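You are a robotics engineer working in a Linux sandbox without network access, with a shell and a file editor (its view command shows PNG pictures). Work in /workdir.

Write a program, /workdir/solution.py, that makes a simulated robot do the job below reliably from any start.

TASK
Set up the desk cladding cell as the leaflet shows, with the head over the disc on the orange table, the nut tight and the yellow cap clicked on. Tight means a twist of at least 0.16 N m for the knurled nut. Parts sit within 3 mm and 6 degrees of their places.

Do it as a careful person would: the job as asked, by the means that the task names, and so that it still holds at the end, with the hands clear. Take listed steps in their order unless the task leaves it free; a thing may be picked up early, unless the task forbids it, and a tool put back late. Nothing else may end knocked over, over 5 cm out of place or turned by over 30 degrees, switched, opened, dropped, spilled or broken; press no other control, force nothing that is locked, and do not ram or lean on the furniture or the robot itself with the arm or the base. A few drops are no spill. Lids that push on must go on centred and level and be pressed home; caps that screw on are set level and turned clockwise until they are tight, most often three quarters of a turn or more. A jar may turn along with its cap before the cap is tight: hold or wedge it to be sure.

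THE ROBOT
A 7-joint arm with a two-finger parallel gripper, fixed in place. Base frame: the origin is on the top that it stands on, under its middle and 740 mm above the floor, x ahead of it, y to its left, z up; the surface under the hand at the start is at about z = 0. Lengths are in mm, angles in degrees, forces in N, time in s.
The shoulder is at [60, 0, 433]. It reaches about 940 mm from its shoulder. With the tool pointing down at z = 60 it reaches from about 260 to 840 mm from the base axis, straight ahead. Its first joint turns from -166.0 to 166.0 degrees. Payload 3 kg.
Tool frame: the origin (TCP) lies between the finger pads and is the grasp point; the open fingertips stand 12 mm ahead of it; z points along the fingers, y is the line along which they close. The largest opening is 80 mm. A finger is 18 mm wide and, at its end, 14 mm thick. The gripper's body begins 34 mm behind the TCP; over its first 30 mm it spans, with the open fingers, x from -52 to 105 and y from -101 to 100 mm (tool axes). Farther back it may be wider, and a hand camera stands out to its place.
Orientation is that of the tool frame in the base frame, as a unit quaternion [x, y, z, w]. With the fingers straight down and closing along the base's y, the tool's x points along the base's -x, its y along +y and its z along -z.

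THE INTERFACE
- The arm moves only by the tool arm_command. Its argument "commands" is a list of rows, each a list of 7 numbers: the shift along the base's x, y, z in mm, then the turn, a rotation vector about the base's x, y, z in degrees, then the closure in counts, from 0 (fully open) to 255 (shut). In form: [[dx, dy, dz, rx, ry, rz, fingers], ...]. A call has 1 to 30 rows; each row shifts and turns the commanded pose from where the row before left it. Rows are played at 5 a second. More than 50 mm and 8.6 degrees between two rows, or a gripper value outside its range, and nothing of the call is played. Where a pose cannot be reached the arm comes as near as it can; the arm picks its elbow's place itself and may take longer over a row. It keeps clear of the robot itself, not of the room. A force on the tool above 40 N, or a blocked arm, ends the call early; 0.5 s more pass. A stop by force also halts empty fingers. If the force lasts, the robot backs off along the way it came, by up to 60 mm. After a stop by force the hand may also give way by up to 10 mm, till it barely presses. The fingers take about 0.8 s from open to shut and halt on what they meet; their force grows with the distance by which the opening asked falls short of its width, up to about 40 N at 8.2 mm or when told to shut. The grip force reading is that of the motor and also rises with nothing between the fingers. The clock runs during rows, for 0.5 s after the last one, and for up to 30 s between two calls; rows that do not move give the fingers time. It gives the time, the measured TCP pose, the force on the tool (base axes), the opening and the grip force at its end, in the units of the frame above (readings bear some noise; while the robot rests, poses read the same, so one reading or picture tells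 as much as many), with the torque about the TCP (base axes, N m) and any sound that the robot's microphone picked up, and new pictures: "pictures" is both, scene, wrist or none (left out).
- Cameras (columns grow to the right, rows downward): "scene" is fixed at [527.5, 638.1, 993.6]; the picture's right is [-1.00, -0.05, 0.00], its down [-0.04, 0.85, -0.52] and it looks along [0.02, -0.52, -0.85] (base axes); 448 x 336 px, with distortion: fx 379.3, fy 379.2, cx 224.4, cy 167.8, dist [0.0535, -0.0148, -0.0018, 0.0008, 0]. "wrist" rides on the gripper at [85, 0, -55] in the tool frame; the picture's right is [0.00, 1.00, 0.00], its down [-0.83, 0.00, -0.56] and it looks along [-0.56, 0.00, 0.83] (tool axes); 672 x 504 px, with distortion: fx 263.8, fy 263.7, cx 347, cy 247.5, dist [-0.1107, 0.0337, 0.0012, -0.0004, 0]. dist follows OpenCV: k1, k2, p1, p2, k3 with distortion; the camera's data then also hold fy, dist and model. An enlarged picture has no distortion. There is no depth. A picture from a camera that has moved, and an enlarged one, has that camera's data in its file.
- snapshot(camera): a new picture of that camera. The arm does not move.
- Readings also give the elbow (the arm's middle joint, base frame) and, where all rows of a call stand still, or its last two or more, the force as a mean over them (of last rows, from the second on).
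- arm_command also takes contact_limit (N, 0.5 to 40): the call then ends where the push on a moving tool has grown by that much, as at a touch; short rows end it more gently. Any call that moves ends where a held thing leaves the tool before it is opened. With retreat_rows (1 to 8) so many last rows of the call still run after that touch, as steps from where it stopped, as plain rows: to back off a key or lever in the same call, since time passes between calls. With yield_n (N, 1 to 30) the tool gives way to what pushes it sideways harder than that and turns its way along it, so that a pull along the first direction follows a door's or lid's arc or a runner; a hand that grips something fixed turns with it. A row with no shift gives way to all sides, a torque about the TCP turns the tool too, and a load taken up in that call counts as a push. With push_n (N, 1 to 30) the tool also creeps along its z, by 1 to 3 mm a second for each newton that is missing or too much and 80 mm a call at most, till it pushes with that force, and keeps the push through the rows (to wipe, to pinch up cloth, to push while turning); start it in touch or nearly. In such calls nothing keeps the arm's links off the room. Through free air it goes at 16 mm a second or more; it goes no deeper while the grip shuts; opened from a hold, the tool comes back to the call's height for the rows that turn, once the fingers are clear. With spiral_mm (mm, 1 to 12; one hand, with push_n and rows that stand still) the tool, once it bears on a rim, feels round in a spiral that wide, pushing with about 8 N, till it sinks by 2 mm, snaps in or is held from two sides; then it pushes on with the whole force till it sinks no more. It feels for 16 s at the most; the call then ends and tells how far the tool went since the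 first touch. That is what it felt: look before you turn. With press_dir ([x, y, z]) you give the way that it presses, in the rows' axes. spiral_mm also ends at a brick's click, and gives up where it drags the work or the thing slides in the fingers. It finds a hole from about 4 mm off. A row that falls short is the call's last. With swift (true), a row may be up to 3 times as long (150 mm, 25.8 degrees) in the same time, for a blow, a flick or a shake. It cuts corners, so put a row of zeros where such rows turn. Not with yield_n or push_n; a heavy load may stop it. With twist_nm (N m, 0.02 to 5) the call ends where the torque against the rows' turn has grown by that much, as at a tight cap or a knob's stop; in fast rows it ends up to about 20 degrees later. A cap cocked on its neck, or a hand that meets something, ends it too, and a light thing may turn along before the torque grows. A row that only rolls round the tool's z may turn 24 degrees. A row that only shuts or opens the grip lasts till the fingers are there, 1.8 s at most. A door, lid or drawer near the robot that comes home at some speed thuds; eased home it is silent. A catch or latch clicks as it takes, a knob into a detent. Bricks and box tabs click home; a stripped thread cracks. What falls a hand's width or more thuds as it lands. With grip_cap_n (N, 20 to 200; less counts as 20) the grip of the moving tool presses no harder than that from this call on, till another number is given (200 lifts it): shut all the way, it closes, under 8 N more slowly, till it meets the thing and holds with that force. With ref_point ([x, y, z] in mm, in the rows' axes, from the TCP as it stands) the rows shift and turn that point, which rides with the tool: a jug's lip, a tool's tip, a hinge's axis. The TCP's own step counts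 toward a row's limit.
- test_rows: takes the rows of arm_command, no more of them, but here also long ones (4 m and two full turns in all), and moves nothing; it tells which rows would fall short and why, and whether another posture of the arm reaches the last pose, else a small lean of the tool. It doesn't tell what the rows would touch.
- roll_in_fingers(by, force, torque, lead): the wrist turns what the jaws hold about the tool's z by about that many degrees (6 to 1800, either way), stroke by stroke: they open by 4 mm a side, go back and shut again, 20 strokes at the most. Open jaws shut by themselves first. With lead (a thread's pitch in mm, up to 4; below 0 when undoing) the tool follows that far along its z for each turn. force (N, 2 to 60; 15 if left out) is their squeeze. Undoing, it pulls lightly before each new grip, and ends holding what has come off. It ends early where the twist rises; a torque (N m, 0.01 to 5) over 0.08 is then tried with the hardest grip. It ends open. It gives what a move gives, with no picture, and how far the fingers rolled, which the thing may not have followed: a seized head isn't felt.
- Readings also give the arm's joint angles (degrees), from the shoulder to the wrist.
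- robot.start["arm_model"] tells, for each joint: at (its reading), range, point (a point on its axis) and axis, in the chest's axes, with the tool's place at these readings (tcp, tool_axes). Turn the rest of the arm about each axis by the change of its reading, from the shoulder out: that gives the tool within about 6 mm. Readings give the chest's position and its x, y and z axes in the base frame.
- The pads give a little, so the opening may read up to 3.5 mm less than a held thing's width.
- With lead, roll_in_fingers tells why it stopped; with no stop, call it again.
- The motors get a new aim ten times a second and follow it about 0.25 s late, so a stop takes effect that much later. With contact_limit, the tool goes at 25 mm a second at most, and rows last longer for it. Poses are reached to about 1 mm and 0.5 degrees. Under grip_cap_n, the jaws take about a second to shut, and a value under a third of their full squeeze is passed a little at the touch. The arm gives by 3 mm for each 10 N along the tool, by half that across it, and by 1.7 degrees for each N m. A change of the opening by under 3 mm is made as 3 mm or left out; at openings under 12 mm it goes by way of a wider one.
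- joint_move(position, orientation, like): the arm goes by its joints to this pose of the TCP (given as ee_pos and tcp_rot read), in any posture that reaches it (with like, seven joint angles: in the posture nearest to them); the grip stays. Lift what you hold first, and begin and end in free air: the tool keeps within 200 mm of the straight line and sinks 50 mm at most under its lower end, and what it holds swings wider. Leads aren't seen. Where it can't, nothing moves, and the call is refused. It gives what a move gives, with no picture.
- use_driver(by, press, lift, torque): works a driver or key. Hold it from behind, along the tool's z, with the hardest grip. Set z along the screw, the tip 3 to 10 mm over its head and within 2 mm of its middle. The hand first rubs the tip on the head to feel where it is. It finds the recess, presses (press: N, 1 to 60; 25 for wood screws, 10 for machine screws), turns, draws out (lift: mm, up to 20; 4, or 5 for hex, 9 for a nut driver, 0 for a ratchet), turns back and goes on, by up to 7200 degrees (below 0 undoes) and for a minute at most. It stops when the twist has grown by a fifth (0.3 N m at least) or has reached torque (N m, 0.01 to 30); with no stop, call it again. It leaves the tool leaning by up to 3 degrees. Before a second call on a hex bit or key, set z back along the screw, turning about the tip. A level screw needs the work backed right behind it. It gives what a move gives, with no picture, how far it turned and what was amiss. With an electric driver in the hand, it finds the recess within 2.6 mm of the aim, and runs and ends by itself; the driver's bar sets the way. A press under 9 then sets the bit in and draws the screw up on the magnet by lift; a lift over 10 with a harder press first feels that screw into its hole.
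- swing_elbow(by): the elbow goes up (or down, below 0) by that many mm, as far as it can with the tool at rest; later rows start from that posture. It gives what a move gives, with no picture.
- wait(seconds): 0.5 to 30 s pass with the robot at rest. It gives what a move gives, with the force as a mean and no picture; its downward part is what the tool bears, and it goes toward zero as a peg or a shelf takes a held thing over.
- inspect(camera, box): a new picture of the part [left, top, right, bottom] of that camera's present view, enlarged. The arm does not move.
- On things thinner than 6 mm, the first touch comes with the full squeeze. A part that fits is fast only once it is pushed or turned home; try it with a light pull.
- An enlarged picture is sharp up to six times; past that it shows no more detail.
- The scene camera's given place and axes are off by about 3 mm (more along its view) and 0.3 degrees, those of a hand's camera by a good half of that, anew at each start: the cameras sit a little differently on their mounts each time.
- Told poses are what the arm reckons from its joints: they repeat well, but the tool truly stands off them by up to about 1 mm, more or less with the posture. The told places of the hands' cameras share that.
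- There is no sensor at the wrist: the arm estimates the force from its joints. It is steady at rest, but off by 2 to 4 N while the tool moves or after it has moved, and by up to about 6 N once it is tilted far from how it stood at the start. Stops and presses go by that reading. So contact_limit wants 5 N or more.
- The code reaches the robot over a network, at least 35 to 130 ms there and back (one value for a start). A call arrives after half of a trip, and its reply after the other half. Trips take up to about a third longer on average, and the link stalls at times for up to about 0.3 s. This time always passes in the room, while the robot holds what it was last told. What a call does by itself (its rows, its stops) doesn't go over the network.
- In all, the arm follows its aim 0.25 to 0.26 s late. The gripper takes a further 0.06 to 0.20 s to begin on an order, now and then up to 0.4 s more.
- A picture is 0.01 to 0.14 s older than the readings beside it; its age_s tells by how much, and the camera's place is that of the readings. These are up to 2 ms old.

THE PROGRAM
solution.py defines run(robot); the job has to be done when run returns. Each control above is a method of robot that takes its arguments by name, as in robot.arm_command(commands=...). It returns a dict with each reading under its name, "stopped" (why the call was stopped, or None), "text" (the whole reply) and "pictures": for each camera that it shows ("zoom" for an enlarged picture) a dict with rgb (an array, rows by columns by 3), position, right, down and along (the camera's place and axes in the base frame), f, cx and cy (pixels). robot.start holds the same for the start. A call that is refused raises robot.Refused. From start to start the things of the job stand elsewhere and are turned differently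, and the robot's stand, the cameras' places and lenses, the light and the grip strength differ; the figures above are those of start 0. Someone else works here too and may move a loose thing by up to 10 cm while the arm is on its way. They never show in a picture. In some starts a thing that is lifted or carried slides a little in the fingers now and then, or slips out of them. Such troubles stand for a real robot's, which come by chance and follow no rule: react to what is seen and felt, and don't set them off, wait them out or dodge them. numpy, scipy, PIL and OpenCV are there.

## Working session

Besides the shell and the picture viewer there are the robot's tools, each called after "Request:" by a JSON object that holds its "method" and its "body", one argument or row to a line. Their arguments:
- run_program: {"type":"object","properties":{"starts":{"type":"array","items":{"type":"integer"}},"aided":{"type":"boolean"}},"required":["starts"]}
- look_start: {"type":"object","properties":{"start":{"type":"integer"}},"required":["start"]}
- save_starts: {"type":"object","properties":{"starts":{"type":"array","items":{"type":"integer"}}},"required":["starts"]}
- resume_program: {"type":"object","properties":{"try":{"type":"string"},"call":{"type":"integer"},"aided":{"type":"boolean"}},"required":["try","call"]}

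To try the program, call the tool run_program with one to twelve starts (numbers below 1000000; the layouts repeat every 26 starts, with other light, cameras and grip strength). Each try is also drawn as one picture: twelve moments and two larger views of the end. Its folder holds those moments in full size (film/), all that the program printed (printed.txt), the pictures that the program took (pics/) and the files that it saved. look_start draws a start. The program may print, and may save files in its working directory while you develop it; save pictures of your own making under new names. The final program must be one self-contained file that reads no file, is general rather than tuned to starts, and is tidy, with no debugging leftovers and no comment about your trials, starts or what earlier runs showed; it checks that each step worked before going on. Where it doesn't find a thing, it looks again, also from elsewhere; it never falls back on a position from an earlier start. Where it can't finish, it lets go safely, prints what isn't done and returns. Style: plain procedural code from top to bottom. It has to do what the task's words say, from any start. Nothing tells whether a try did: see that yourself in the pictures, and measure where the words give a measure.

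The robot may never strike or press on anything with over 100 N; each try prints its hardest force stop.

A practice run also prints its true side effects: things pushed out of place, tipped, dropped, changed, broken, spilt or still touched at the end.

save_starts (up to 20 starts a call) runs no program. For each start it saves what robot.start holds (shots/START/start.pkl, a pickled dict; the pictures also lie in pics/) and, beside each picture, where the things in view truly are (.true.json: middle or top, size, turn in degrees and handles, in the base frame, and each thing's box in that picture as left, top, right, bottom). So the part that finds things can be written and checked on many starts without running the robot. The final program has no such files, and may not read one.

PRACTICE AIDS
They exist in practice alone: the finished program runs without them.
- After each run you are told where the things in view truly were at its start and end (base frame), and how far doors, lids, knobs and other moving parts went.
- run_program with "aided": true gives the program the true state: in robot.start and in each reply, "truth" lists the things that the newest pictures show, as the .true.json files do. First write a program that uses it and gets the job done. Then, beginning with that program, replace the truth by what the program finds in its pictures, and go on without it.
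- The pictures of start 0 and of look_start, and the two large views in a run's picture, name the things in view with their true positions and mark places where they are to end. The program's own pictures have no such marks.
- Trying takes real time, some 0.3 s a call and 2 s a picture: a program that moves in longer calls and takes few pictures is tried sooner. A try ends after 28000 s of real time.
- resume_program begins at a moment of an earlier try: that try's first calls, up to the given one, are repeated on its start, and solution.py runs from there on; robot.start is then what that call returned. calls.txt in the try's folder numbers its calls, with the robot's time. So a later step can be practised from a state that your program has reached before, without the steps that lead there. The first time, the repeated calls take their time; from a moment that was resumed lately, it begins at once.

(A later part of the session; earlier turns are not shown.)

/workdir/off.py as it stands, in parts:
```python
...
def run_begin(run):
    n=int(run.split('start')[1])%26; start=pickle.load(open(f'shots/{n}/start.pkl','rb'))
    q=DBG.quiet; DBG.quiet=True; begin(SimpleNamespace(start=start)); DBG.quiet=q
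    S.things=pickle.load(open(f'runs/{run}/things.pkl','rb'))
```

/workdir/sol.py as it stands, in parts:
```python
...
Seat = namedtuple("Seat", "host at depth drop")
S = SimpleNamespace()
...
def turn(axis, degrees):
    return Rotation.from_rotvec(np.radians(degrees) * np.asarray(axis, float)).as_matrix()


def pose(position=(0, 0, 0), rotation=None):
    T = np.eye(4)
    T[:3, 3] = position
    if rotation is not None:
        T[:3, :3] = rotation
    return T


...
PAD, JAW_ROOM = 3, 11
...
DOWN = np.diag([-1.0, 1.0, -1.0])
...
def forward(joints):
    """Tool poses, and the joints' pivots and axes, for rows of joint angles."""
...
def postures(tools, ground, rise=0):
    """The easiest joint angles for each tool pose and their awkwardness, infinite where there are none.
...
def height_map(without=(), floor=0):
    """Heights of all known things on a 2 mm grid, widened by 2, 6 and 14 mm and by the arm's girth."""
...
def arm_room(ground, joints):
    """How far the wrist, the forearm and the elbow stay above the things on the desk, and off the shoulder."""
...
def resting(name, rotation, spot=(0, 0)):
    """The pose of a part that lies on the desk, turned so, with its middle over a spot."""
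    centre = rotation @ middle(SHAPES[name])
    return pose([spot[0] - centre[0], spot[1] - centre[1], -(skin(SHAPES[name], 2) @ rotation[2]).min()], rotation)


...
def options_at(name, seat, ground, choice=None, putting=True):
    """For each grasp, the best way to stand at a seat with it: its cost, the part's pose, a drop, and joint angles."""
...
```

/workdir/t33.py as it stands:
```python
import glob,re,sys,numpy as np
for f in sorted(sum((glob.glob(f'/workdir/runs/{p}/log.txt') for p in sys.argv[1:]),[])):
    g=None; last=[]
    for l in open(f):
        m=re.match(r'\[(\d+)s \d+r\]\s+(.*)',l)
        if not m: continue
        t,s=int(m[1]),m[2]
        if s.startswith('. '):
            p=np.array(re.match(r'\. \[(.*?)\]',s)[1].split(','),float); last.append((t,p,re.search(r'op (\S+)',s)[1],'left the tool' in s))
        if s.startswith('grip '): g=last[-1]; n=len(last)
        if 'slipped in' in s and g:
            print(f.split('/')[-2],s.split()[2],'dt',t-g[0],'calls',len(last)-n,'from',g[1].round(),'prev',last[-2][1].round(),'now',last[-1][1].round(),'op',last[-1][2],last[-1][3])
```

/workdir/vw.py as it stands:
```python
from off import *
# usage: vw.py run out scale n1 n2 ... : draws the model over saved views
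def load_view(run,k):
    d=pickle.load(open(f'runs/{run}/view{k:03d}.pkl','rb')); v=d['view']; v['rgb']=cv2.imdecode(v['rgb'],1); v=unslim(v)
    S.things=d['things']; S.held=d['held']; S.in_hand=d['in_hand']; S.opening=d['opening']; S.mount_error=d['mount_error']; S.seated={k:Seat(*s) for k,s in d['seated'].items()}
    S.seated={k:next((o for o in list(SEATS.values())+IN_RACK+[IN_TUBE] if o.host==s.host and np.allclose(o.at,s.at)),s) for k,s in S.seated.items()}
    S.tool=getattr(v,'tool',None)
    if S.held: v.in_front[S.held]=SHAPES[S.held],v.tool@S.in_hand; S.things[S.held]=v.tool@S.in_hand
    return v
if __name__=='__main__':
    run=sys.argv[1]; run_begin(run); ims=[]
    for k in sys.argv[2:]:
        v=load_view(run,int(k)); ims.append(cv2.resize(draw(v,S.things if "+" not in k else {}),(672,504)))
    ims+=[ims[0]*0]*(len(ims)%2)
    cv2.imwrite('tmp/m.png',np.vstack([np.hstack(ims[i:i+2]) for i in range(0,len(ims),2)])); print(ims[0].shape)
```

```bash
cd /workdir && python3 lg.py 029_start30 'TROUBLE|plan|nut|heard' | cut -c1-200 | head -40
```

```text
== 029_start30
34 cand nut [470.85 549.49 7.45] tilt 0 0.67 132
34 cand nut [466.87 362.42 7.46] tilt 0 0.36 -40
34 cand nut [498.5 364.09 7.5] tilt 0 0.28 -69
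34 guess nut [470.85 549.49 7.45] 0.67 132.13 TRUE-EST [0.2 0.5 0.5] tilt 0/0.2
73 plan disc to cell final cost 0.0 0.0 0.0 grip [0. 0. 17.] leans [0 0] askew [0 0] drop 0.0
118 plan block to cell final cost 0.01 0.01 0.0 grip [0. 0. 18.] leans [0 0] askew [0 0] drop 0.0
156 plan collar to cell final cost 0.65 0.01 0.64 grip [0. 0. 19.] leans [0 0] askew [0 0] drop 6.4
192 plan arm to cell final cost 0.73 0.01 0.0 grip [0. 28. 13.] leans [0 0] askew [0 0] drop 0.0
225 plan nut to cell final cost 0.0 0.0 0.0 grip [0. 0. 11.5] leans [0 0] askew [0 0] drop 0.0
230 part nut share 0.75 0.77 moved [0.88 0.27 -0.09] [0.22 -0.17 0.]
233 part nut share 0.76 0.77 moved [-0.01 0.08 -0.01] [0.05 0.09 -0.]
236 grip nut 27.7 26.9 [0. 0.8 1.4]
237 truth knurled nut [471.0 549.0 47.0] yaw -154.0 tilt 0
238 truth knurled nut [471.0 549.0 92.0] yaw -154.0 tilt 0
241 . [453.7 518.6 139.1] heard: thud stopped: the held thing left the tool
241 truth knurled nut [480.0 503.0 8.0] yaw -110.0 tilt 180
241 TROUBLE the nut slipped in the fingers
262 cand nut [479.39 503.33 7.44] tilt 0 0.54 53
262 guess nut [479.39 503.33 7.44] 0.54 52.72 TRUE-EST [0.6 -0.3 0.6] tilt 180/0.2
262 plan nut to cell final cost 0.0 0.0 0.0 grip [0. 0. 11.5] leans [0 0] askew [0 0] drop 0.0
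270 part nut share 0.54 0.55 moved [2.33 -0.2 -5.87] [-1.5 -2.34 -0.02]
270 TROUBLE the nut lies a little differently
272 push nut [484.79 538.26 15.52] [475.56 432.67 15.52] tight [265. 100. 90. 0. 0. -0.1 0. 3.5] [0. 0.]
282 part nut share 0.57 0.58 moved [-0.33 -0.35 -0.16] [0.1 -0.04 0.01]
290 truth knurled nut [471.0 405.0 8.0] yaw -110.0 tilt 180
311 cand nut [470.97 405.13 7.43] tilt 0 0.53 48
311 guess nut [470.97 405.13 7.43] 0.53 48.16 TRUE-EST [0. -0.1 0.6] tilt 180/0.2
311 plan nut to cell final cost 0.5 0.0 0.0 grip [0. 0. 15.] leans [0 0] askew [0 0] drop 0.0
320 part nut share 0.45 0.47 moved [-0.04 0.87 -0.63] [-0.61 -1.52 -0.01]
322 part nut share 0.57 0.57 moved [1.32 -0.84 -3.54] [-0.23 -0.38 -0.]
326 grip nut 27.7 26.7 [-0.8 0.8 0.6]
327 truth knurled nut [471.0 406.0 48.0] yaw -110.0 tilt 180
328 truth knurled nut [471.0 405.0 93.0] yaw -110.0 tilt 180
329 truth knurled nut [472.0 405.0 137.0] yaw -110.0 tilt 180
335 truth knurled nut [368.0 388.0 220.0] yaw 130.0 tilt 178
335 held nut share 0.45 4 moved [-0.36 0. -0.15] [-0.02 -1.32 -0.] first 0.45 0.47 TRUE-EST [1.2 0.3 3.7] tilt 178/1.3
338 truth knurled nut [369.0 389.0 182.0] yaw 130.0 tilt 176
338 held nut share 0.56 4 moved [-2.32 0.03 -0.14] [0.01 6.69 -0.] first 0.47 0.48 TRUE-EST [3. 2. 4.2] tilt 176/6.7
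338 TROUBLE the nut has slid in the fingers
```

```bash
cd /workdir && python3 lg.py 029_start30 -v 335:420 | grep -v -E ' view | cand |check|travel|register' | cut -c1-200 | head -70; python3 lg.py 029_start34 -v 74:175 | grep -E 'truth|guess disc|part' | head
```

```text
== 029_start30
335 . [367.5 388.1 226.3] F [-0.5 -0.1 1.8] op 26.7 21.9 q [48 12 3 139 -2 29 -157]
335 truth knurled nut [368.0 388.0 220.0] yaw 130.0 tilt 178
335 host cell share 0.72 moved [0.52 0.45 -0.21] [-0. 0.01 -0.04]
335 held nut share 0.45 4 moved [-0.36 0. -0.15] [-0.02 -1.32 -0.] first 0.45 0.47 TRUE-EST [1.2 0.3 3.7] tilt 178/1.3
338 . [368.5 388.5 187.7] F [-2.0 1.7 0.4] op 26.7 22.3 q [52 17 0 139 -1 22 -157]
338 truth knurled nut [369.0 389.0 182.0] yaw 130.0 tilt 176
338 host cell share 0.72 moved [-0.12 0.02 -0.08] [-0.05 -0.09 -0.03]
338 held nut share 0.56 4 moved [-2.32 0.03 -0.14] [0.01 6.69 -0.] first 0.47 0.48 TRUE-EST [3. 2. 4.2] tilt 176/6.7
338 TROUBLE the nut has slid in the fingers
341 . [368.3 388.6 267.6] F [-1.1 1.5 -0.5] op 26.7 22.1 q [50 6 1 139 -1 34 -157]
341 truth knurled nut [369.0 389.0 262.0] yaw 130.0 tilt 176
341 held nut share 0.58 1 moved [0.16 -0.04 -0.31] [-0. -0.03 0.] first 0.58 0.59 TRUE-EST [3.1 1.8 4.] tilt 176/6.6
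341 plan nut to cell final cost 3.11 0.0 2.61 grip [-3.43 0. 13.76] leans [7 5] askew [1 0] drop 0.0
343 . [370.8 390.9 224.7] F [-1.8 1.5 0.7] op 26.7 22.3 q [48 14 3 134 0 37 -173]
343 truth knurled nut [371.0 391.0 219.0] yaw 145.0 tilt 177
343 host cell share 0.62 moved [0.56 0.19 0.86] [-0.04 0.17 0.17]
343 held nut share 0.58 1 moved [0.29 0.03 -0.3] [-0.01 -0.01 0.] first 0.58 0.59 TRUE-EST [2.7 2.6 3.3] tilt 177/0.2
346 . [370.6 391.3 187.1] F [-0.8 1.4 1.3] op 26.7 21.5 q [48 19 4 134 -1 33 -173]
346 truth knurled nut [371.0 391.0 181.0] yaw 145.0 tilt 177
346 host cell share 0.62 moved [-0.17 0. -0.03] [-0.09 0.07 -0.02]
346 held nut share 0.57 1 moved [-0.11 -0.02 0.27] [-0.01 -0.45 0.] first 0.57 0.59 TRUE-EST [3. 2.3 3.1] tilt 177/0.6
347 . [370.5 391.3 183.0] F [0.7 1.2 0.9] op 26.7 21.8 q [48 20 3 134 -2 31 -172]
347 truth knurled nut [370.0 391.0 177.0] yaw 145.0 tilt 177
348 . [371.4 390.5 180.7] F [0.0 0.8 1.3] op 26.7 21.8 q [48 20 3 134 -2 31 -173]
348 truth knurled nut [371.0 390.0 175.0] yaw 145.0 tilt 177
349 . [370.8 390.9 178.2] F [-0.6 0.5 1.3] op 26.7 22.0 q [48 20 3 134 -2 31 -172]
349 truth knurled nut [371.0 391.0 172.0] yaw 145.0 tilt 177
349 steer [-0.04 0.18 -0.22] [-0.3 0.26 0.]
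351 . [371.3 392.0 172.1] F [-0.6 -0.2 2.5] op 26.4 22.8 q [48 21 4 134 -2 30 -172] stopped in row 7: TOUCH
351 truth knurled nut [371.0 392.0 166.0] yaw 148.0 tilt 171
351 short [0.54 0.92 3.62] [-0.6 -0.2 2.5]
351 short [0.54 0.92 3.62] [-0.6 -0.2 2.5]
351 short [0.54 0.92 3.62] [-0.6 -0.2 2.5]
372 . [368.5 391.7 168.9] F [-0.9 3.2 1.3] op 7.4 21.8 q [57 22 -5 134 5 29 -47] heard: thud thud thud thud fingers rolled: 310.0 strokes: 2 stopped: the grip shut on nothing
372 truth knurled nut [-210.0 2045.0 -726.0] yaw 102.0 tilt 90
372 TROUBLE the nut does not get fast
374 . [368.4 391.4 249.6] F [-2.8 1.4 -1.1] op 6.9 0.0 q [57 10 -6 135 3 39 -45]
376 . [367.9 454.5 319.1] F [-1.2 -0.3 0.1] op 6.9 0.0 q [59 15 0 114 -9 65 -27]
376 at seat nut cell [0.18 0.15 0.16 0.16] [-0.36 -0.11 -0.53] [-0.47 0.31 0.]
377 . [368.8 454.4 326.6] F [-0.8 1.9 -0.5] op 6.9 0.0 q [59 14 0 114 -9 66 -27]
380 . [334.7 333.2 374.3] F [-1.8 2.7 -0.8] op 6.9 0.1 q [52 -22 -2 157 3 29 2]
382 . [327.2 505.3 341.1] F [-2.4 -1.2 1.1] op 6.9 0.1 q [70 24 -1 98 -21 84 36]
382 closer nut [368.51 388.56 152.23] views 83 3 []
385 . [327.3 505.1 341.2] F [-2.4 -1.2 1.1] op 79.8 0.1 q [70 24 -1 98 -21 84 36]
387 . [436.8 283.0 405.2] F [-1.5 3.3 -0.6] op 79.8 0.0 q [29 -9 3 133 18 61 67]
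389 . [435.6 504.3 404.8] F [-1.9 1.0 2.4] op 79.8 0.0 q [43 15 7 104 16 61 87]
396 . [343.7 723.9 404.0] F [-0.9 1.1 0.9] op 79.8 0.1 q [70 36 0 75 -8 55 -152]
397 . [92.2 723.4 405.3] F [-0.2 1.4 -0.9] op 79.8 0.1 q [86 27 5 89 -17 54 -127]
399 . [94.8 503.2 404.8] F [0.6 2.3 -1.3] op 79.8 0.0 q [81 -11 7 138 -14 41 -127]
401 . [74.6 329.9 404.2] F [-0.7 0.7 0.0] op 79.8 0.1 q [91 -38 4 159 -15 61 -78]
401 novelties [(array([434. 389.]) 0.188) (array([324. 401.]) 0.182) (array([318. 367.]) 0.157) (array([318. 305.]) 0.139) (array([276. 473.]) 0.075) (array([372. 261.]) 0.054)]
406 . [369.1 388.3 304.7] F [0.0 0.8 -0.2] op 79.8 0.3 q [57 0 -4 143 -26 31 -106]
408 . [461.1 485.1 329.9] F [0.0 0.9 0.9] op 79.8 0.1 q [54 28 -1 93 -10 74 -125]
410 . [478.5 347.2 335.7] F [-1.3 1.9 0.8] op 79.8 0.1 q [38 6 0 125 9 50 -102]
410 closer nut [434.3 388.52 20.] views 92 3 []
413 . [258.2 400.5 305.0] F [-0.3 1.8 0.7] op 79.8 0.2 q [66 -7 0 150 -27 34 -92]
415 . [331.5 511.0 325.4] F [-1.8 1.7 0.7] op 79.8 0.0 q [64 21 2 104 -12 72 -112]
417 . [383.2 377.5 335.2] F [-1.7 2.5 0.7] op 79.8 0.1 q [52 1 -5 132 9 52 -94]
417 closer nut [324.3 400.52 20.] views 95 3 []
99 truth workpiece disc [667.0 495.0 9.0] yaw 45.0 tilt 0
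99 part disc share 0.25 0.25 moved [18.19 4.4 -9.6] [-3.96 6.33 -0.15]
102 truth workpiece disc [724.0 544.0 9.0] yaw 47.0 tilt 0
122 guess disc [724.01 544.48 8.82] 0.74 178.44 TRUE-EST [-0. -0.5 0.2] tilt 0/0.3
174 guess disc [724.23 544.23 8.85] 0.75 182.11 TRUE-EST [-0.2 -0.2 0.2] tilt 0/0.3
```

```bash
cd /workdir && python3 t33.py '029*'; python3 lg.py '029_start*' 'TROUBLE|refused' | grep -v 'no way to take the disc' | cut -c1-250; cat > t47.py <<'E'
from vw import *
run_begin('029_start34'); v=load_view('029_start34',int(sys.argv[1]))
name='disc'; S.things[name]=resting(name,np.eye(3),(724,544)); S.held=None
ground=height_map([name]); o=options_at(name,Seat(None,S.things[name],20,0),ground,None,False); print(o.cost[np.isfinite(o.cost)])
for lean in range(0,70,10):
  for sp in 0,180:
    R=turn(Z,np.degrees(np.arctan2(544,664)))@turn(Y,-lean)@turn(Z,sp)@DOWN; T=pose([724,544,17],R)@pose(-PAD*Z)
    j,c=postures(T[None],ground,70); print(lean,sp,c,np.degrees(j).round(),arm_room(ground,j),np.linalg.norm(forward(j)[0][0,:3,3]-T[:3,3]).round())
E
python3 t47.py 30
```

```text
029_start30 nut dt 5 calls 3 from [472. 550.  14.] prev [471. 550.  99.] now [454. 519. 139.] op 0.0 True
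029_start46 guard dt 3 calls 2 from [  79. -276.   43.] prev [  79. -275.   79.] now [  31. -280.  143.] op 0.0 True
029_start50 arm dt 3 calls 2 from [763. 342.  16.] prev [763. 342.  54.] now [760. 268. 120.] op 0.0 True
029_start50 arm dt 6 calls 4 from [758. 335.  16.] prev [696. 168. 184.] now [611.  81. 217.] op 0.0 True
029_start52 arm dt 3 calls 2 from [661. 292.  16.] prev [660. 291.  55.] now [661. 266.  78.] op 0.0 True
== 029_start30
241 TROUBLE the nut slipped in the fingers
270 TROUBLE the nut lies a little differently
338 TROUBLE the nut has slid in the fingers
372 TROUBLE the nut does not get fast
426 TROUBLE there is no way to take the nut
== 029_start31
141 refused 3 [40. 44. 8. 107. 25. 64. 26.] [45. 36. 2. 107. 83. 55. -137.] it found no way there; nothing moved
== 029_start34
99 TROUBLE the disc is not where it was
== 029_start46
213 TROUBLE the nut is not where it was
700 TROUBLE the guard slipped in the fingers
== 029_start47
813 refused 3 [-78. 6. -18. 162. -73. -13. -45.] [-76. 1. -12. 162. -94. -13. -100.] it found no way there; nothing moved
816 refused 3 [-70. 1. -18. 162. -97. -12. -97.] [-71. -13. -12. 170. -115. -24. -144.] it found no way there; nothing moved
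== 029_start50
182 TROUBLE the arm slipped in the fingers
287 TROUBLE the arm is not where it was
328 TROUBLE the arm slipped in the fingers
== 029_start52
179 TROUBLE the arm slipped in the fingers
498 TROUBLE the lens lies a little differently
592 TROUBLE the panel 1 has slid in the fingers
861 TROUBLE the guard does not sit right
889 TROUBLE the guard has slid in the fingers
938 TROUBLE the guard does not sit right
== 029_start54
== 029_start61
[]
0 0 [inf] [[ 36.  86.  10.  33. -12.  51.   3.]] [192.93] 62.0
0 180 [inf] [[  36.   86.    8.   33.  -10.   51. -178.]] [193.96] 63.0
10 0 [inf] [[ 35.  89.  11.  33. -15.  43.   4.]] [161.55] 42.0
10 180 [inf] [[  36.   89.    9.   33.  -12.   43. -177.]] [165.49] 44.0
20 0 [inf] [[ 27.  95.  34.  33. -45.  37.  12.]] [120.48] 27.0
20 180 [inf] [[  27.   95.   34.   33.  -45.   37. -168.]] [120.52] 27.0
30 0 [inf] [[ 34.  95.  13.  33. -21.  22.   7.]] [90.15] 14.0
30 180 [inf] [[  34.   95.   13.   33.  -21.   22. -173.]] [90.19] 14.0
40 0 [inf] [[39. 95.  0. 37. -1.  8.  0.]] [63.22] 10.0
40 180 [inf] [[  39.   95.    0.   37.   -1.    8. -180.]] [63.39] 10.0
50 0 [inf] [[ 38.  95.  -1.  43. -15.  -7.  15.]] [16.61] 19.0
50 180 [inf] [[  40.   95.   -0.   44.    8.   -7. -187.]] [26.2] 21.0
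60 0 [inf] [[ 37.  95.  30.  33.  63. -13. -90.]] [116.69] 49.0
60 180 [inf] [[  41.   95.   17.   33.   49.  -13. -205.]] [98.61] 71.0
```

```bash
cd /workdir && cp -r src tmp/src_1115 && wc -l src/* && cat src/10_geometry.py src/20_things.py
```

```text
   48 src/05_debug.py
  202 src/10_geometry.py
  124 src/20_things.py
  303 src/30_arm.py
  101 src/40_pictures.py
  352 src/50_fitting.py
  192 src/60_planning.py
  306 src/70_handling.py
  224 src/80_job.py
 1852 total
"""Sets up the desk cladding cell in the leaflet's order.

Every thing is a solid made of boxes and rods. Its edges are fitted to the hand camera's pictures,
grasps and paths are checked against a height map of the desk, and each part is measured once more
in the hand, over its place, and after it is let go. Lengths are in mm; poses are 4 x 4 matrices.
"""
from collections import namedtuple
from contextlib import suppress
from functools import lru_cache
from itertools import islice, product
from types import SimpleNamespace

import cv2
import numpy as np
from scipy.fft import fft2, ifft2
from scipy.linalg import block_diag
from scipy.ndimage import gaussian_filter
from scipy.spatial.transform import Rotation


class Trouble(Exception):
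    """A step did not go as it should."""


Seat = namedtuple("Seat", "host at depth drop")
S = SimpleNamespace()
X, Y, Z = np.eye(3)


# ---------------------------------------------------------------- poses and solids

def turn(axis, degrees):
    return Rotation.from_rotvec(np.radians(degrees) * np.asarray(axis, float)).as_matrix()


def pose(position=(0, 0, 0), rotation=None):
    T = np.eye(4)
    T[:3, 3] = position
    if rotation is not None:
        T[:3, :3] = rotation
    return T


def nudge(step):
    """The pose of a small step: a shift, then a rotation vector in degrees."""
    return pose(step[:3], turn(step[3:], 1))


def about(centre, step):
    return pose(centre) @ nudge(step) @ pose(-centre)


def lifted(T, height):
    return pose(Z * height) @ T


def apply(T, points):
    return np.asarray(points, float) @ T[:3, :3].T + T[:3, 3]


def unapply(T, points):
    return (np.asarray(points, float) - T[:3, 3]) @ T[:3, :3]


def unit(v):
    return v / (np.linalg.norm(v, axis=-1, keepdims=True) + 1e-9)


def angle(u, v):
    return np.degrees(np.arccos(np.clip(unit(u) @ unit(v), -1, 1)))


def rotation_between(A, B):
    """The rotation vector, in degrees and base axes, that turns pose A into pose B."""
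    return Rotation.from_matrix(B[:3, :3] @ A[:3, :3].T).as_rotvec(degrees=True)


def swing(u, v):
    """The least rotation that takes direction u to direction v."""
    axis = np.cross(u, v)
    if np.linalg.norm(axis) < 1e-6:
        axis = np.cross(u, X if abs(u[0]) < 0.9 else Y)
    return turn(unit(axis), angle(u, v))


def box(x, y, z0, z1, a, b, a1=None, b1=None, cut=False):
    """An upright box with half sizes a, b at its foot and a1, b1 at its top; a cut one is a hole."""
    return False, x, y, z0, z1, a, b, a1 or a, b1 or b, cut


def rod(x, y, z0, z1, r, r1=None, cut=False):
    return True, x, y, z0, z1, r, r, r1 or r, r1 or r, cut


def distance(shape, points):
    """Signed distance of points from a solid, below zero inside."""
    x, y, z = np.moveaxis(np.asarray(points, np.float32), -1, 0)
    solid = np.full(x.shape, 1e4, np.float32)
    hollow = solid.copy()
    for is_rod, cx, cy, z0, z1, a, b, a1, b1, cut in shape:
        dz = np.maximum(z0 - z, z - z1)
        if (a, b) != (a1, b1):
            share = np.clip((z - z0) / (z1 - z0), 0, 1)
            a, b = a + (a1 - a) * share, b + (b1 - b) * share
        if is_rod:
            side = np.hypot(x - cx, y - cy) - a
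            outside = np.maximum(side, 0) ** 2
        else:
            dx, dy = np.abs(x - cx) - a, np.abs(y - cy) - b
            side, outside = np.maximum(dx, dy), np.maximum(dx, 0) ** 2 + np.maximum(dy, 0) ** 2
        d = np.sqrt(outside + np.maximum(dz, 0) ** 2) + np.minimum(np.maximum(side, dz), 0)
        if cut:
            hollow = np.minimum(hollow, d)
        else:
            solid = np.minimum(solid, d)
    return np.maximum(solid, -hollow)


@lru_cache(None)
def skin(shape, step):
    """Points about a step apart on the faces of a solid, its holes taken as filled."""
    def spread(lo, hi):
        return np.linspace(lo, hi, int(np.ceil((hi - lo) / step)) + 1)

    points = []
    for is_rod, x, y, z0, z1, a0, b0, a1, b1, cut in shape:
        for z in [] if cut else spread(z0, z1):
            a, b = np.interp(z, (z0, z1), (a0, a1)), np.interp(z, (z0, z1), (b0, b1))
            if is_rod:
                rings = [(r, spread(0, 2 * np.pi * r) / r) for r in (spread(0.1, a) if z in (z0, z1) else [a])]
                u, v = np.concatenate([[r * np.cos(phi), r * np.sin(phi)] for r, phi in rings], 1)
            else:
                u, v = np.meshgrid(spread(-a, a), spread(-b, b))
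                keep = (np.abs(u) == a) | (np.abs(v) == b) | (z in (z0, z1))
                u, v = u[keep], v[keep]
            points.append(np.stack([x + u, y + v, np.full(len(u), z)], 1))
    return np.concatenate(points)


@lru_cache(None)
def middle(shape):
    points = skin(shape, 6)
    return (points.min(0) + points.max(0)) / 2


@lru_cache(None)
def radius(shape):
    return np.linalg.norm(skin(shape, 6) - middle(shape), axis=1).max()


def hidden(shape, points, eye):
    """Which points the solid hides from the eye, all in the solid's own frame."""
    length = np.linalg.norm(eye - points, axis=1)
    ray = unit(eye - points)
    along = np.full(len(points), 0.5)
    hit = np.zeros(len(points), bool)
    live = np.arange(len(points))
    for _ in range(70):
        if not len(live):
            break
        d = distance(shape, points[live] + ray[live] * along[live, None])
        hit[live[d < -0.2]] = True
        along[live] += np.maximum(d, np.minimum(0.5 + 0.1 * along[live], 2))
        live = live[(d >= -0.2) & (along[live] < length[live])]
    return hit


def edges(shape, eye, step):
    """Points on the edges and outlines of a solid that the eye sees, and the edges' directions."""
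    points, directions = [], []

    def add_line(p, q):
        p, q = np.array(p, float), np.array(q, float)
        n = int(np.clip(np.linalg.norm(q - p) / step, 3, 50))
        points.append(p + (np.arange(n)[:, None] + 0.5) / n * (q - p))
        directions.append(np.tile(unit(q - p), (n, 1)))

    for is_rod, x, y, z0, z1, a0, b0, a1, b1, cut in shape:
        for z, a, b in (z0, a0, b0), (z1, a1, b1):
            if is_rod:
                phi = np.linspace(0, 2 * np.pi, int(np.clip(2 * np.pi * a / step, 10, 120)), endpoint=False)
                points.append(np.stack([x + a * np.cos(phi), y + a * np.sin(phi), np.full(len(phi), z)], 1))
                directions.append(np.stack([-np.sin(phi), np.cos(phi), np.zeros(len(phi))], 1))
            else:
                for s in -1, 1:
                    add_line([x - a, y + s * b, z], [x + a, y + s * b, z])
                    add_line([x + s * a, y - b, z], [x + s * a, y + b, z])
        if is_rod:
            ratio = (a0 + (a1 - a0) * (eye[2] - z0) / (z1 - z0)) / (np.hypot(eye[0] - x, eye[1] - y) + 1e-6)
            sides = [] if cut or abs(ratio) > 0.98 else [-np.arccos(ratio), np.arccos(ratio)]
            phi = np.arctan2(eye[1] - y, eye[0] - x) + np.array(sides)
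            corners = zip(np.cos(phi), np.sin(phi))
        else:
            corners = (-1, -1), (-1, 1), (1, -1), (1, 1)
        for u, v in corners:
            add_line([x + u * a0, y + v * b0, z0], [x + u * a1, y + v * b1, z1])
    points, directions = np.concatenate(points), np.concatenate(directions)
    keep = np.abs(distance(shape, points)) < 0.15
    keep[keep] = ~hidden(shape, points[keep], eye)
    return points[keep], directions[keep]


# ---------------------------------------------------------------- the kit and the robot's hand
# The cell's frame: origin under the middle of its plate, x toward the post's side, y toward the disc's.

def rail(x, y, foot, along_x):
    def piece(z0, z1, length, width, mouth, cut):
        sizes = (length, width, length, mouth) if along_x else (width, length, mouth, length)
        return box(x, y, foot + z0, foot + z1, *sizes, cut=cut)

    return piece(0, 16, 89.6, 7.4, 7.4, False), piece(0, 12, 86.4, 2.8, 2.8, True), piece(12, 16, 86.4, 2.8, 4.4, True)


RACK_SLOTS = [pose([15, -172 - 56 * i, 6]) for i in range(4)]
TUBE = np.array([100, 312.5, 90.5])
TABLE_AND_POST = (box(-22, 0, 30, 44, 50, 80), rod(-22, 38, 38, 44, 28.7, cut=True), box(-22, -42, 38, 44, 28.7, 22.7, cut=True),
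                  rod(58, 38, 8, 16, 22), rod(58, 38, 16, 100, 17), box(58, 38, 100, 141, 8, 8),
                  box(58, 38, 141, 143.5, 8, 8, 6, 6), rod(58, 38, 143.5, 158, 3.95))
SHAPES = {
    "cell": TABLE_AND_POST,
    "plate": (*TABLE_AND_POST, box(0, 0, 0, 8, 107.5, 116), *rail(98, 0, 8, False), *rail(-98, 0, 8, False),
              *rail(0, 105, 8, True), *rail(0, -105, 8, True)),
    "rack": (box(15, -255.5, 0, 6, 95, 104.3), *(p for T in RACK_SLOTS for p in rail(*T[:3, 3], True))),
    "holder": (box(100, 243, 0, 14, 32, 98), rod(*TUBE[:2], 14, TUBE[2], 21), rod(*TUBE[:2], 14, TUBE[2], 17.2, cut=True),
               rod(100, 176.5, 4, 14, 14.6, cut=True), rod(100, 244.5, 4, 14, 11.6, cut=True)),
    "leaflet": (box(0, 0, 0, 297, 1, 210),),
    "wall": (box(470, 100, 1496, 1500, 50, 900),),
    "stand": (box(-22, 45, 60, 100, 180, 172), rod(60, 0, 100, 500, 72), box(-20, 0, 100, 250, 80, 95),
              rod(-160, 170, 100, 1000, 45)),
    "disc": (rod(0, 0, 0, 18, 27.8),),
    "block": (box(0, 0, 0, 24, 22, 28), box(0, 12, 20, 24, 13.5, 8, cut=True), box(0, -12, 20, 24, 13.5, 8, cut=True)),
    "collar": (rod(0, 0, 0, 22, 17), rod(0, 0, 0, 22, 12, cut=True)),
    "arm": (box(0, 0, 0, 22, 22, 62), box(0, 40, 0, 22, 8.35, 8.35, cut=True), rod(0, -40, 0, 22, 16.5, cut=True)),
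    "nut": (rod(0, 0, 0, 15, 13.85), rod(0, 0, 0, 15, 4.3, cut=True)),
    "nozzle": (rod(0, 0, 0, 52, 4.2, 16), rod(0, 0, 52, 74, 16), rod(0, 0, 74, 86, 20.9), rod(0, 0, 56, 86, 11.9, cut=True)),
    "body": (rod(0, 0, 0, 10, 11), rod(0, 0, 10, 48, 21.9), rod(0, 0, 37, 48, 14.45, cut=True), rod(0, 0, 0, 37, 6.9, cut=True)),
    "lens": (rod(0, 0, 0, 10, 14), rod(0, 0, 10, 35, 18), rod(0, 0, 35, 44, 5.1)),
    "cap": (rod(0, 0, 0, 14.5, 9.5), rod(0, 0, 14.5, 16, 9.5, 8), rod(0, 0, 0, 11, 5.3, cut=True)),
    "guard": (box(0, 0, 0, 52, 85, 1.88),),
}
PANELS = ["panel 1", "panel 2", "panel 3"]
SHAPES.update({name: (box(0, 0, 0, 125, 85, 1.88),) for name in PANELS})
SHEETS = PANELS + ["guard"]
FIXED = ["cell", "plate", "rack", "holder", "wall"]
ROOM = ["stand", "wall"]
ROUND = ["disc", "collar", "nut", "nozzle", "body", "lens", "cap"]
REVERSIBLE = ["collar", "arm", "nut"]
LOOSE = ["disc", "block", "collar", "arm", "nut", "nozzle", "body", "lens", "cap"]

# The hollows by which one end of a part is told from the other.
MARKS = {"disc": (rod(0, 0, 17.9, 18, 17),), "cap": (rod(0, 0, 0, 0.1, 5.6),),
         "block": (box(0, 12, 23.9, 24, 13.5, 8), box(0, -12, 23.9, 24, 13.5, 8))}
SHAPES.update({f"mark of {name}": shape for name, shape in MARKS.items()})

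# The ways a part can rest on the desk, as rotation vectors; upright comes first.
UPRIGHT, ON_SIDE, ON_END, ON_HEAD = (0, 0, 0), (0, 90, 0), (90, 0, 0), (0, 180, 0)
ON_CONE, TIP_UP = (0, 77.3, 0), (0, 102, 0)
RESTS = {"disc": [UPRIGHT, ON_SIDE], "block": [UPRIGHT, ON_HEAD, ON_SIDE, ON_END], "collar": [UPRIGHT, ON_SIDE],
         "arm": [UPRIGHT, ON_SIDE], "nut": [UPRIGHT, ON_SIDE], "nozzle": [UPRIGHT, ON_CONE, ON_HEAD],
         "body": [UPRIGHT, ON_SIDE, ON_HEAD], "lens": [UPRIGHT, ON_SIDE], "cap": [UPRIGHT, ON_SIDE, ON_HEAD]}
LEANING = {"nozzle": [ON_SIDE, TIP_UP]}

# Bounds of redness, blueness and brightness against the picture's own, in logarithms.
ANY = -9, 9
COLOURS = {"disc": ((-0.05, 0.25), (-0.25, 0.05), ANY), "block": ((-0.13, 0.15), (-0.2, 0.1), (-1.1, 9)),
           "collar": ((-0.15, 0.08), (-0.08, 0.14), (-0.85, 9)), "arm": ((0.2, 9), (-0.15, 0.25), ANY),
           "nut": ((-0.05, 0.3), (-0.9, -0.1), ANY), "nozzle": ((0.07, 0.5), (-0.5, 0), ANY),
           "body": ((-9, -0.08), (0.17, 9), ANY), "lens": ((-0.18, 0.15), (-0.1, 0.22), (-9, -0.45)),
           "cap": ((-0.05, 0.28), (-9, -0.3), ANY)}

# Where the pads' middle may hold a part: x, y, z, the turn of the jaws from the part's y, their width, and a cost.
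# A rough grip serves only to set the part aside.
ROUGH = 5
GRIPS = {
    "disc": [(0, 0, 17, 0, 55.6, 0), (0, 0, 20.5, 0, 55.6, 0.5)],
    "block": [(0, 0, z, spin, width, cost) for z, cost in ((18, 0), (21.5, 0.3), (12, 1), (25.5, 2))
              for spin, width in ((90, 44), (0, 56))],
    "collar": [(0, 0, 19, 0, 34, 0), (0, 0, 14, 0, 34, 0), (0, 0, 22, 0, 34, 0.8)],
    "arm": [(0, y, z, spin, 44, abs(y - 10) / 25 + (z - 13) / 8) for y in (10, 28, -10, 46, -30) for z in (13, 16, 22)
            for spin in (90, 270)] + [(0, -57.9, 13, spin, 8.2, ROUGH) for spin in (0, 180)],
    "nut": [(0, 0, 11.5, 0, 27.7, 0), (0, 0, 15, 0, 27.7, 0.5), (0, 0, 7.5, 0, 27.7, 0.5)],
    "nozzle": [(0, 0, 85, 0, 41.8, 0), (0, 0, 80, 0, 41.8, 0), (0, 0, 88, 0, 41.8, 0.6), (0, 0, 60, 0, 32, 0)],
    "body": [(0, 0, 36, 0, 43.8, 0), (0, 0, 28, 0, 43.8, 0.2), (0, 0, 44, 0, 43.8, 0.5)],
    "lens": [(0, 0, 27, 0, 36, 0), (0, 0, 23, 0, 36, 0.3), (0, 0, 33, 0, 36, 0.8)],
    "cap": [(0, 0, 11.5, 0, 19, 0), (0, 0, 15, 0, 19, 0.8), (0, 0, 7.5, 0, 19, 0.8)],
}
GRIPS.update({name: GRIPS[name] + [(x, 0, height, 0, GRIPS[name][0][4], ROUGH if name == "nut" else 2) for x in (-5.5, 5.5)]
              for name, height in (("collar", 19), ("nut", 15), ("cap", 15))})
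GRIPS.update({name: GRIPS[name] + [(x, y, top - z, spin, width, ROUGH) for x, y, z, spin, width, _ in GRIPS[name]]
              for name, top in (("disc", 18), ("block", 24), ("cap", 16))})
GRIPS.update({name: [(x, 0, SHAPES[name][0][4] - depth, 0, 4, abs(x) / 25 + (18 - depth) / (25 if name in PANELS else 6))
                     for x in range(-70, 71, 10) for depth in (18, 9, 4)] for name in SHEETS})

# Seats: the thing that takes a part, the part's pose on it, how far it goes in, and from how high it may be let go.
SEATS = {
    "disc": ("cell", pose([-22, 38, 38]), 6, 0), "block": ("cell", pose([-22, -42, 38], turn(Z, 90)), 6, 0),
    "collar": ("cell", pose([58, 38, 100]), 58, 12), "arm": ("cell", pose([18, 38, 122], turn(Z, -90)), 36, 0),
    "nut": ("cell", pose([58, 38, 144]), 14, 0), "nozzle": ("arm", pose([0, -40, -52]), 74, 9),
    "body": ("nozzle", pose([0, 0, 76]), 10, 0), "lens": ("body", pose([0, 0, 38]), 10, 0),
    "cap": ("lens", pose([0, 0, 35]), 9, 0),
    "panel 1": ("plate", pose([0, 105, 8]), 16, 0), "panel 2": ("plate", pose([98, 0, 8], turn(Z, 90)), 16, 0),
    "panel 3": ("plate", pose([0, -105, 8]), 16, 0), "guard": ("plate", pose([-98, 0, 8], turn(Z, 90)), 16, 12.5),
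}
SEATS = {name: Seat(*entry) for name, entry in SEATS.items()}
LAST_BIT = {"nut": 7, "cap": 3}
# The arm sags in its play and the nut drags it round; the head's parts make up for that within their own play.
TOWARD_POST = {"body": (1.3, -0.7), "lens": (1.1, -0.6)}
IN_TUBE = Seat("holder", pose(TUBE - 74 * Z), 74, 30)
IN_RACK = [Seat("rack", slot, 16, 0) for slot in RACK_SLOTS]

WOBBLY_NOZZLE = (rod(0, 0, 0, 92, 28),)

PALM = (box(0, 0, -105, -34, 31, 101, 20, 101),)
HAND = PALM + (box(-41, 0, -83, -44, 11, 17), box(90, 0, -82, -46, 17, 13), box(52, 0, -98, -68, 24, 5),
               rod(0, 0, -165, -105, 45), box(0, -60, -147, -105, 36, 27))
PAD, JAW_ROOM = 3, 11
REGRASP = 4
DOWN = np.diag([-1.0, 1.0, -1.0])


def fingers(opening):
    pieces = (-6, 12, 0, 14.3, 9), (-15, -6, 9, 19, 10), (-24, -15, 14, 24.5, 10.5), (-34, -24, 12, 24.5, 11)
    return tuple(box(0, side * (round(opening) + inner + outer) / 2, z0, z1, width, (outer - inner) / 2)
                 for side in (-1, 1) for z0, z1, inner, outer, width in pieces)
```

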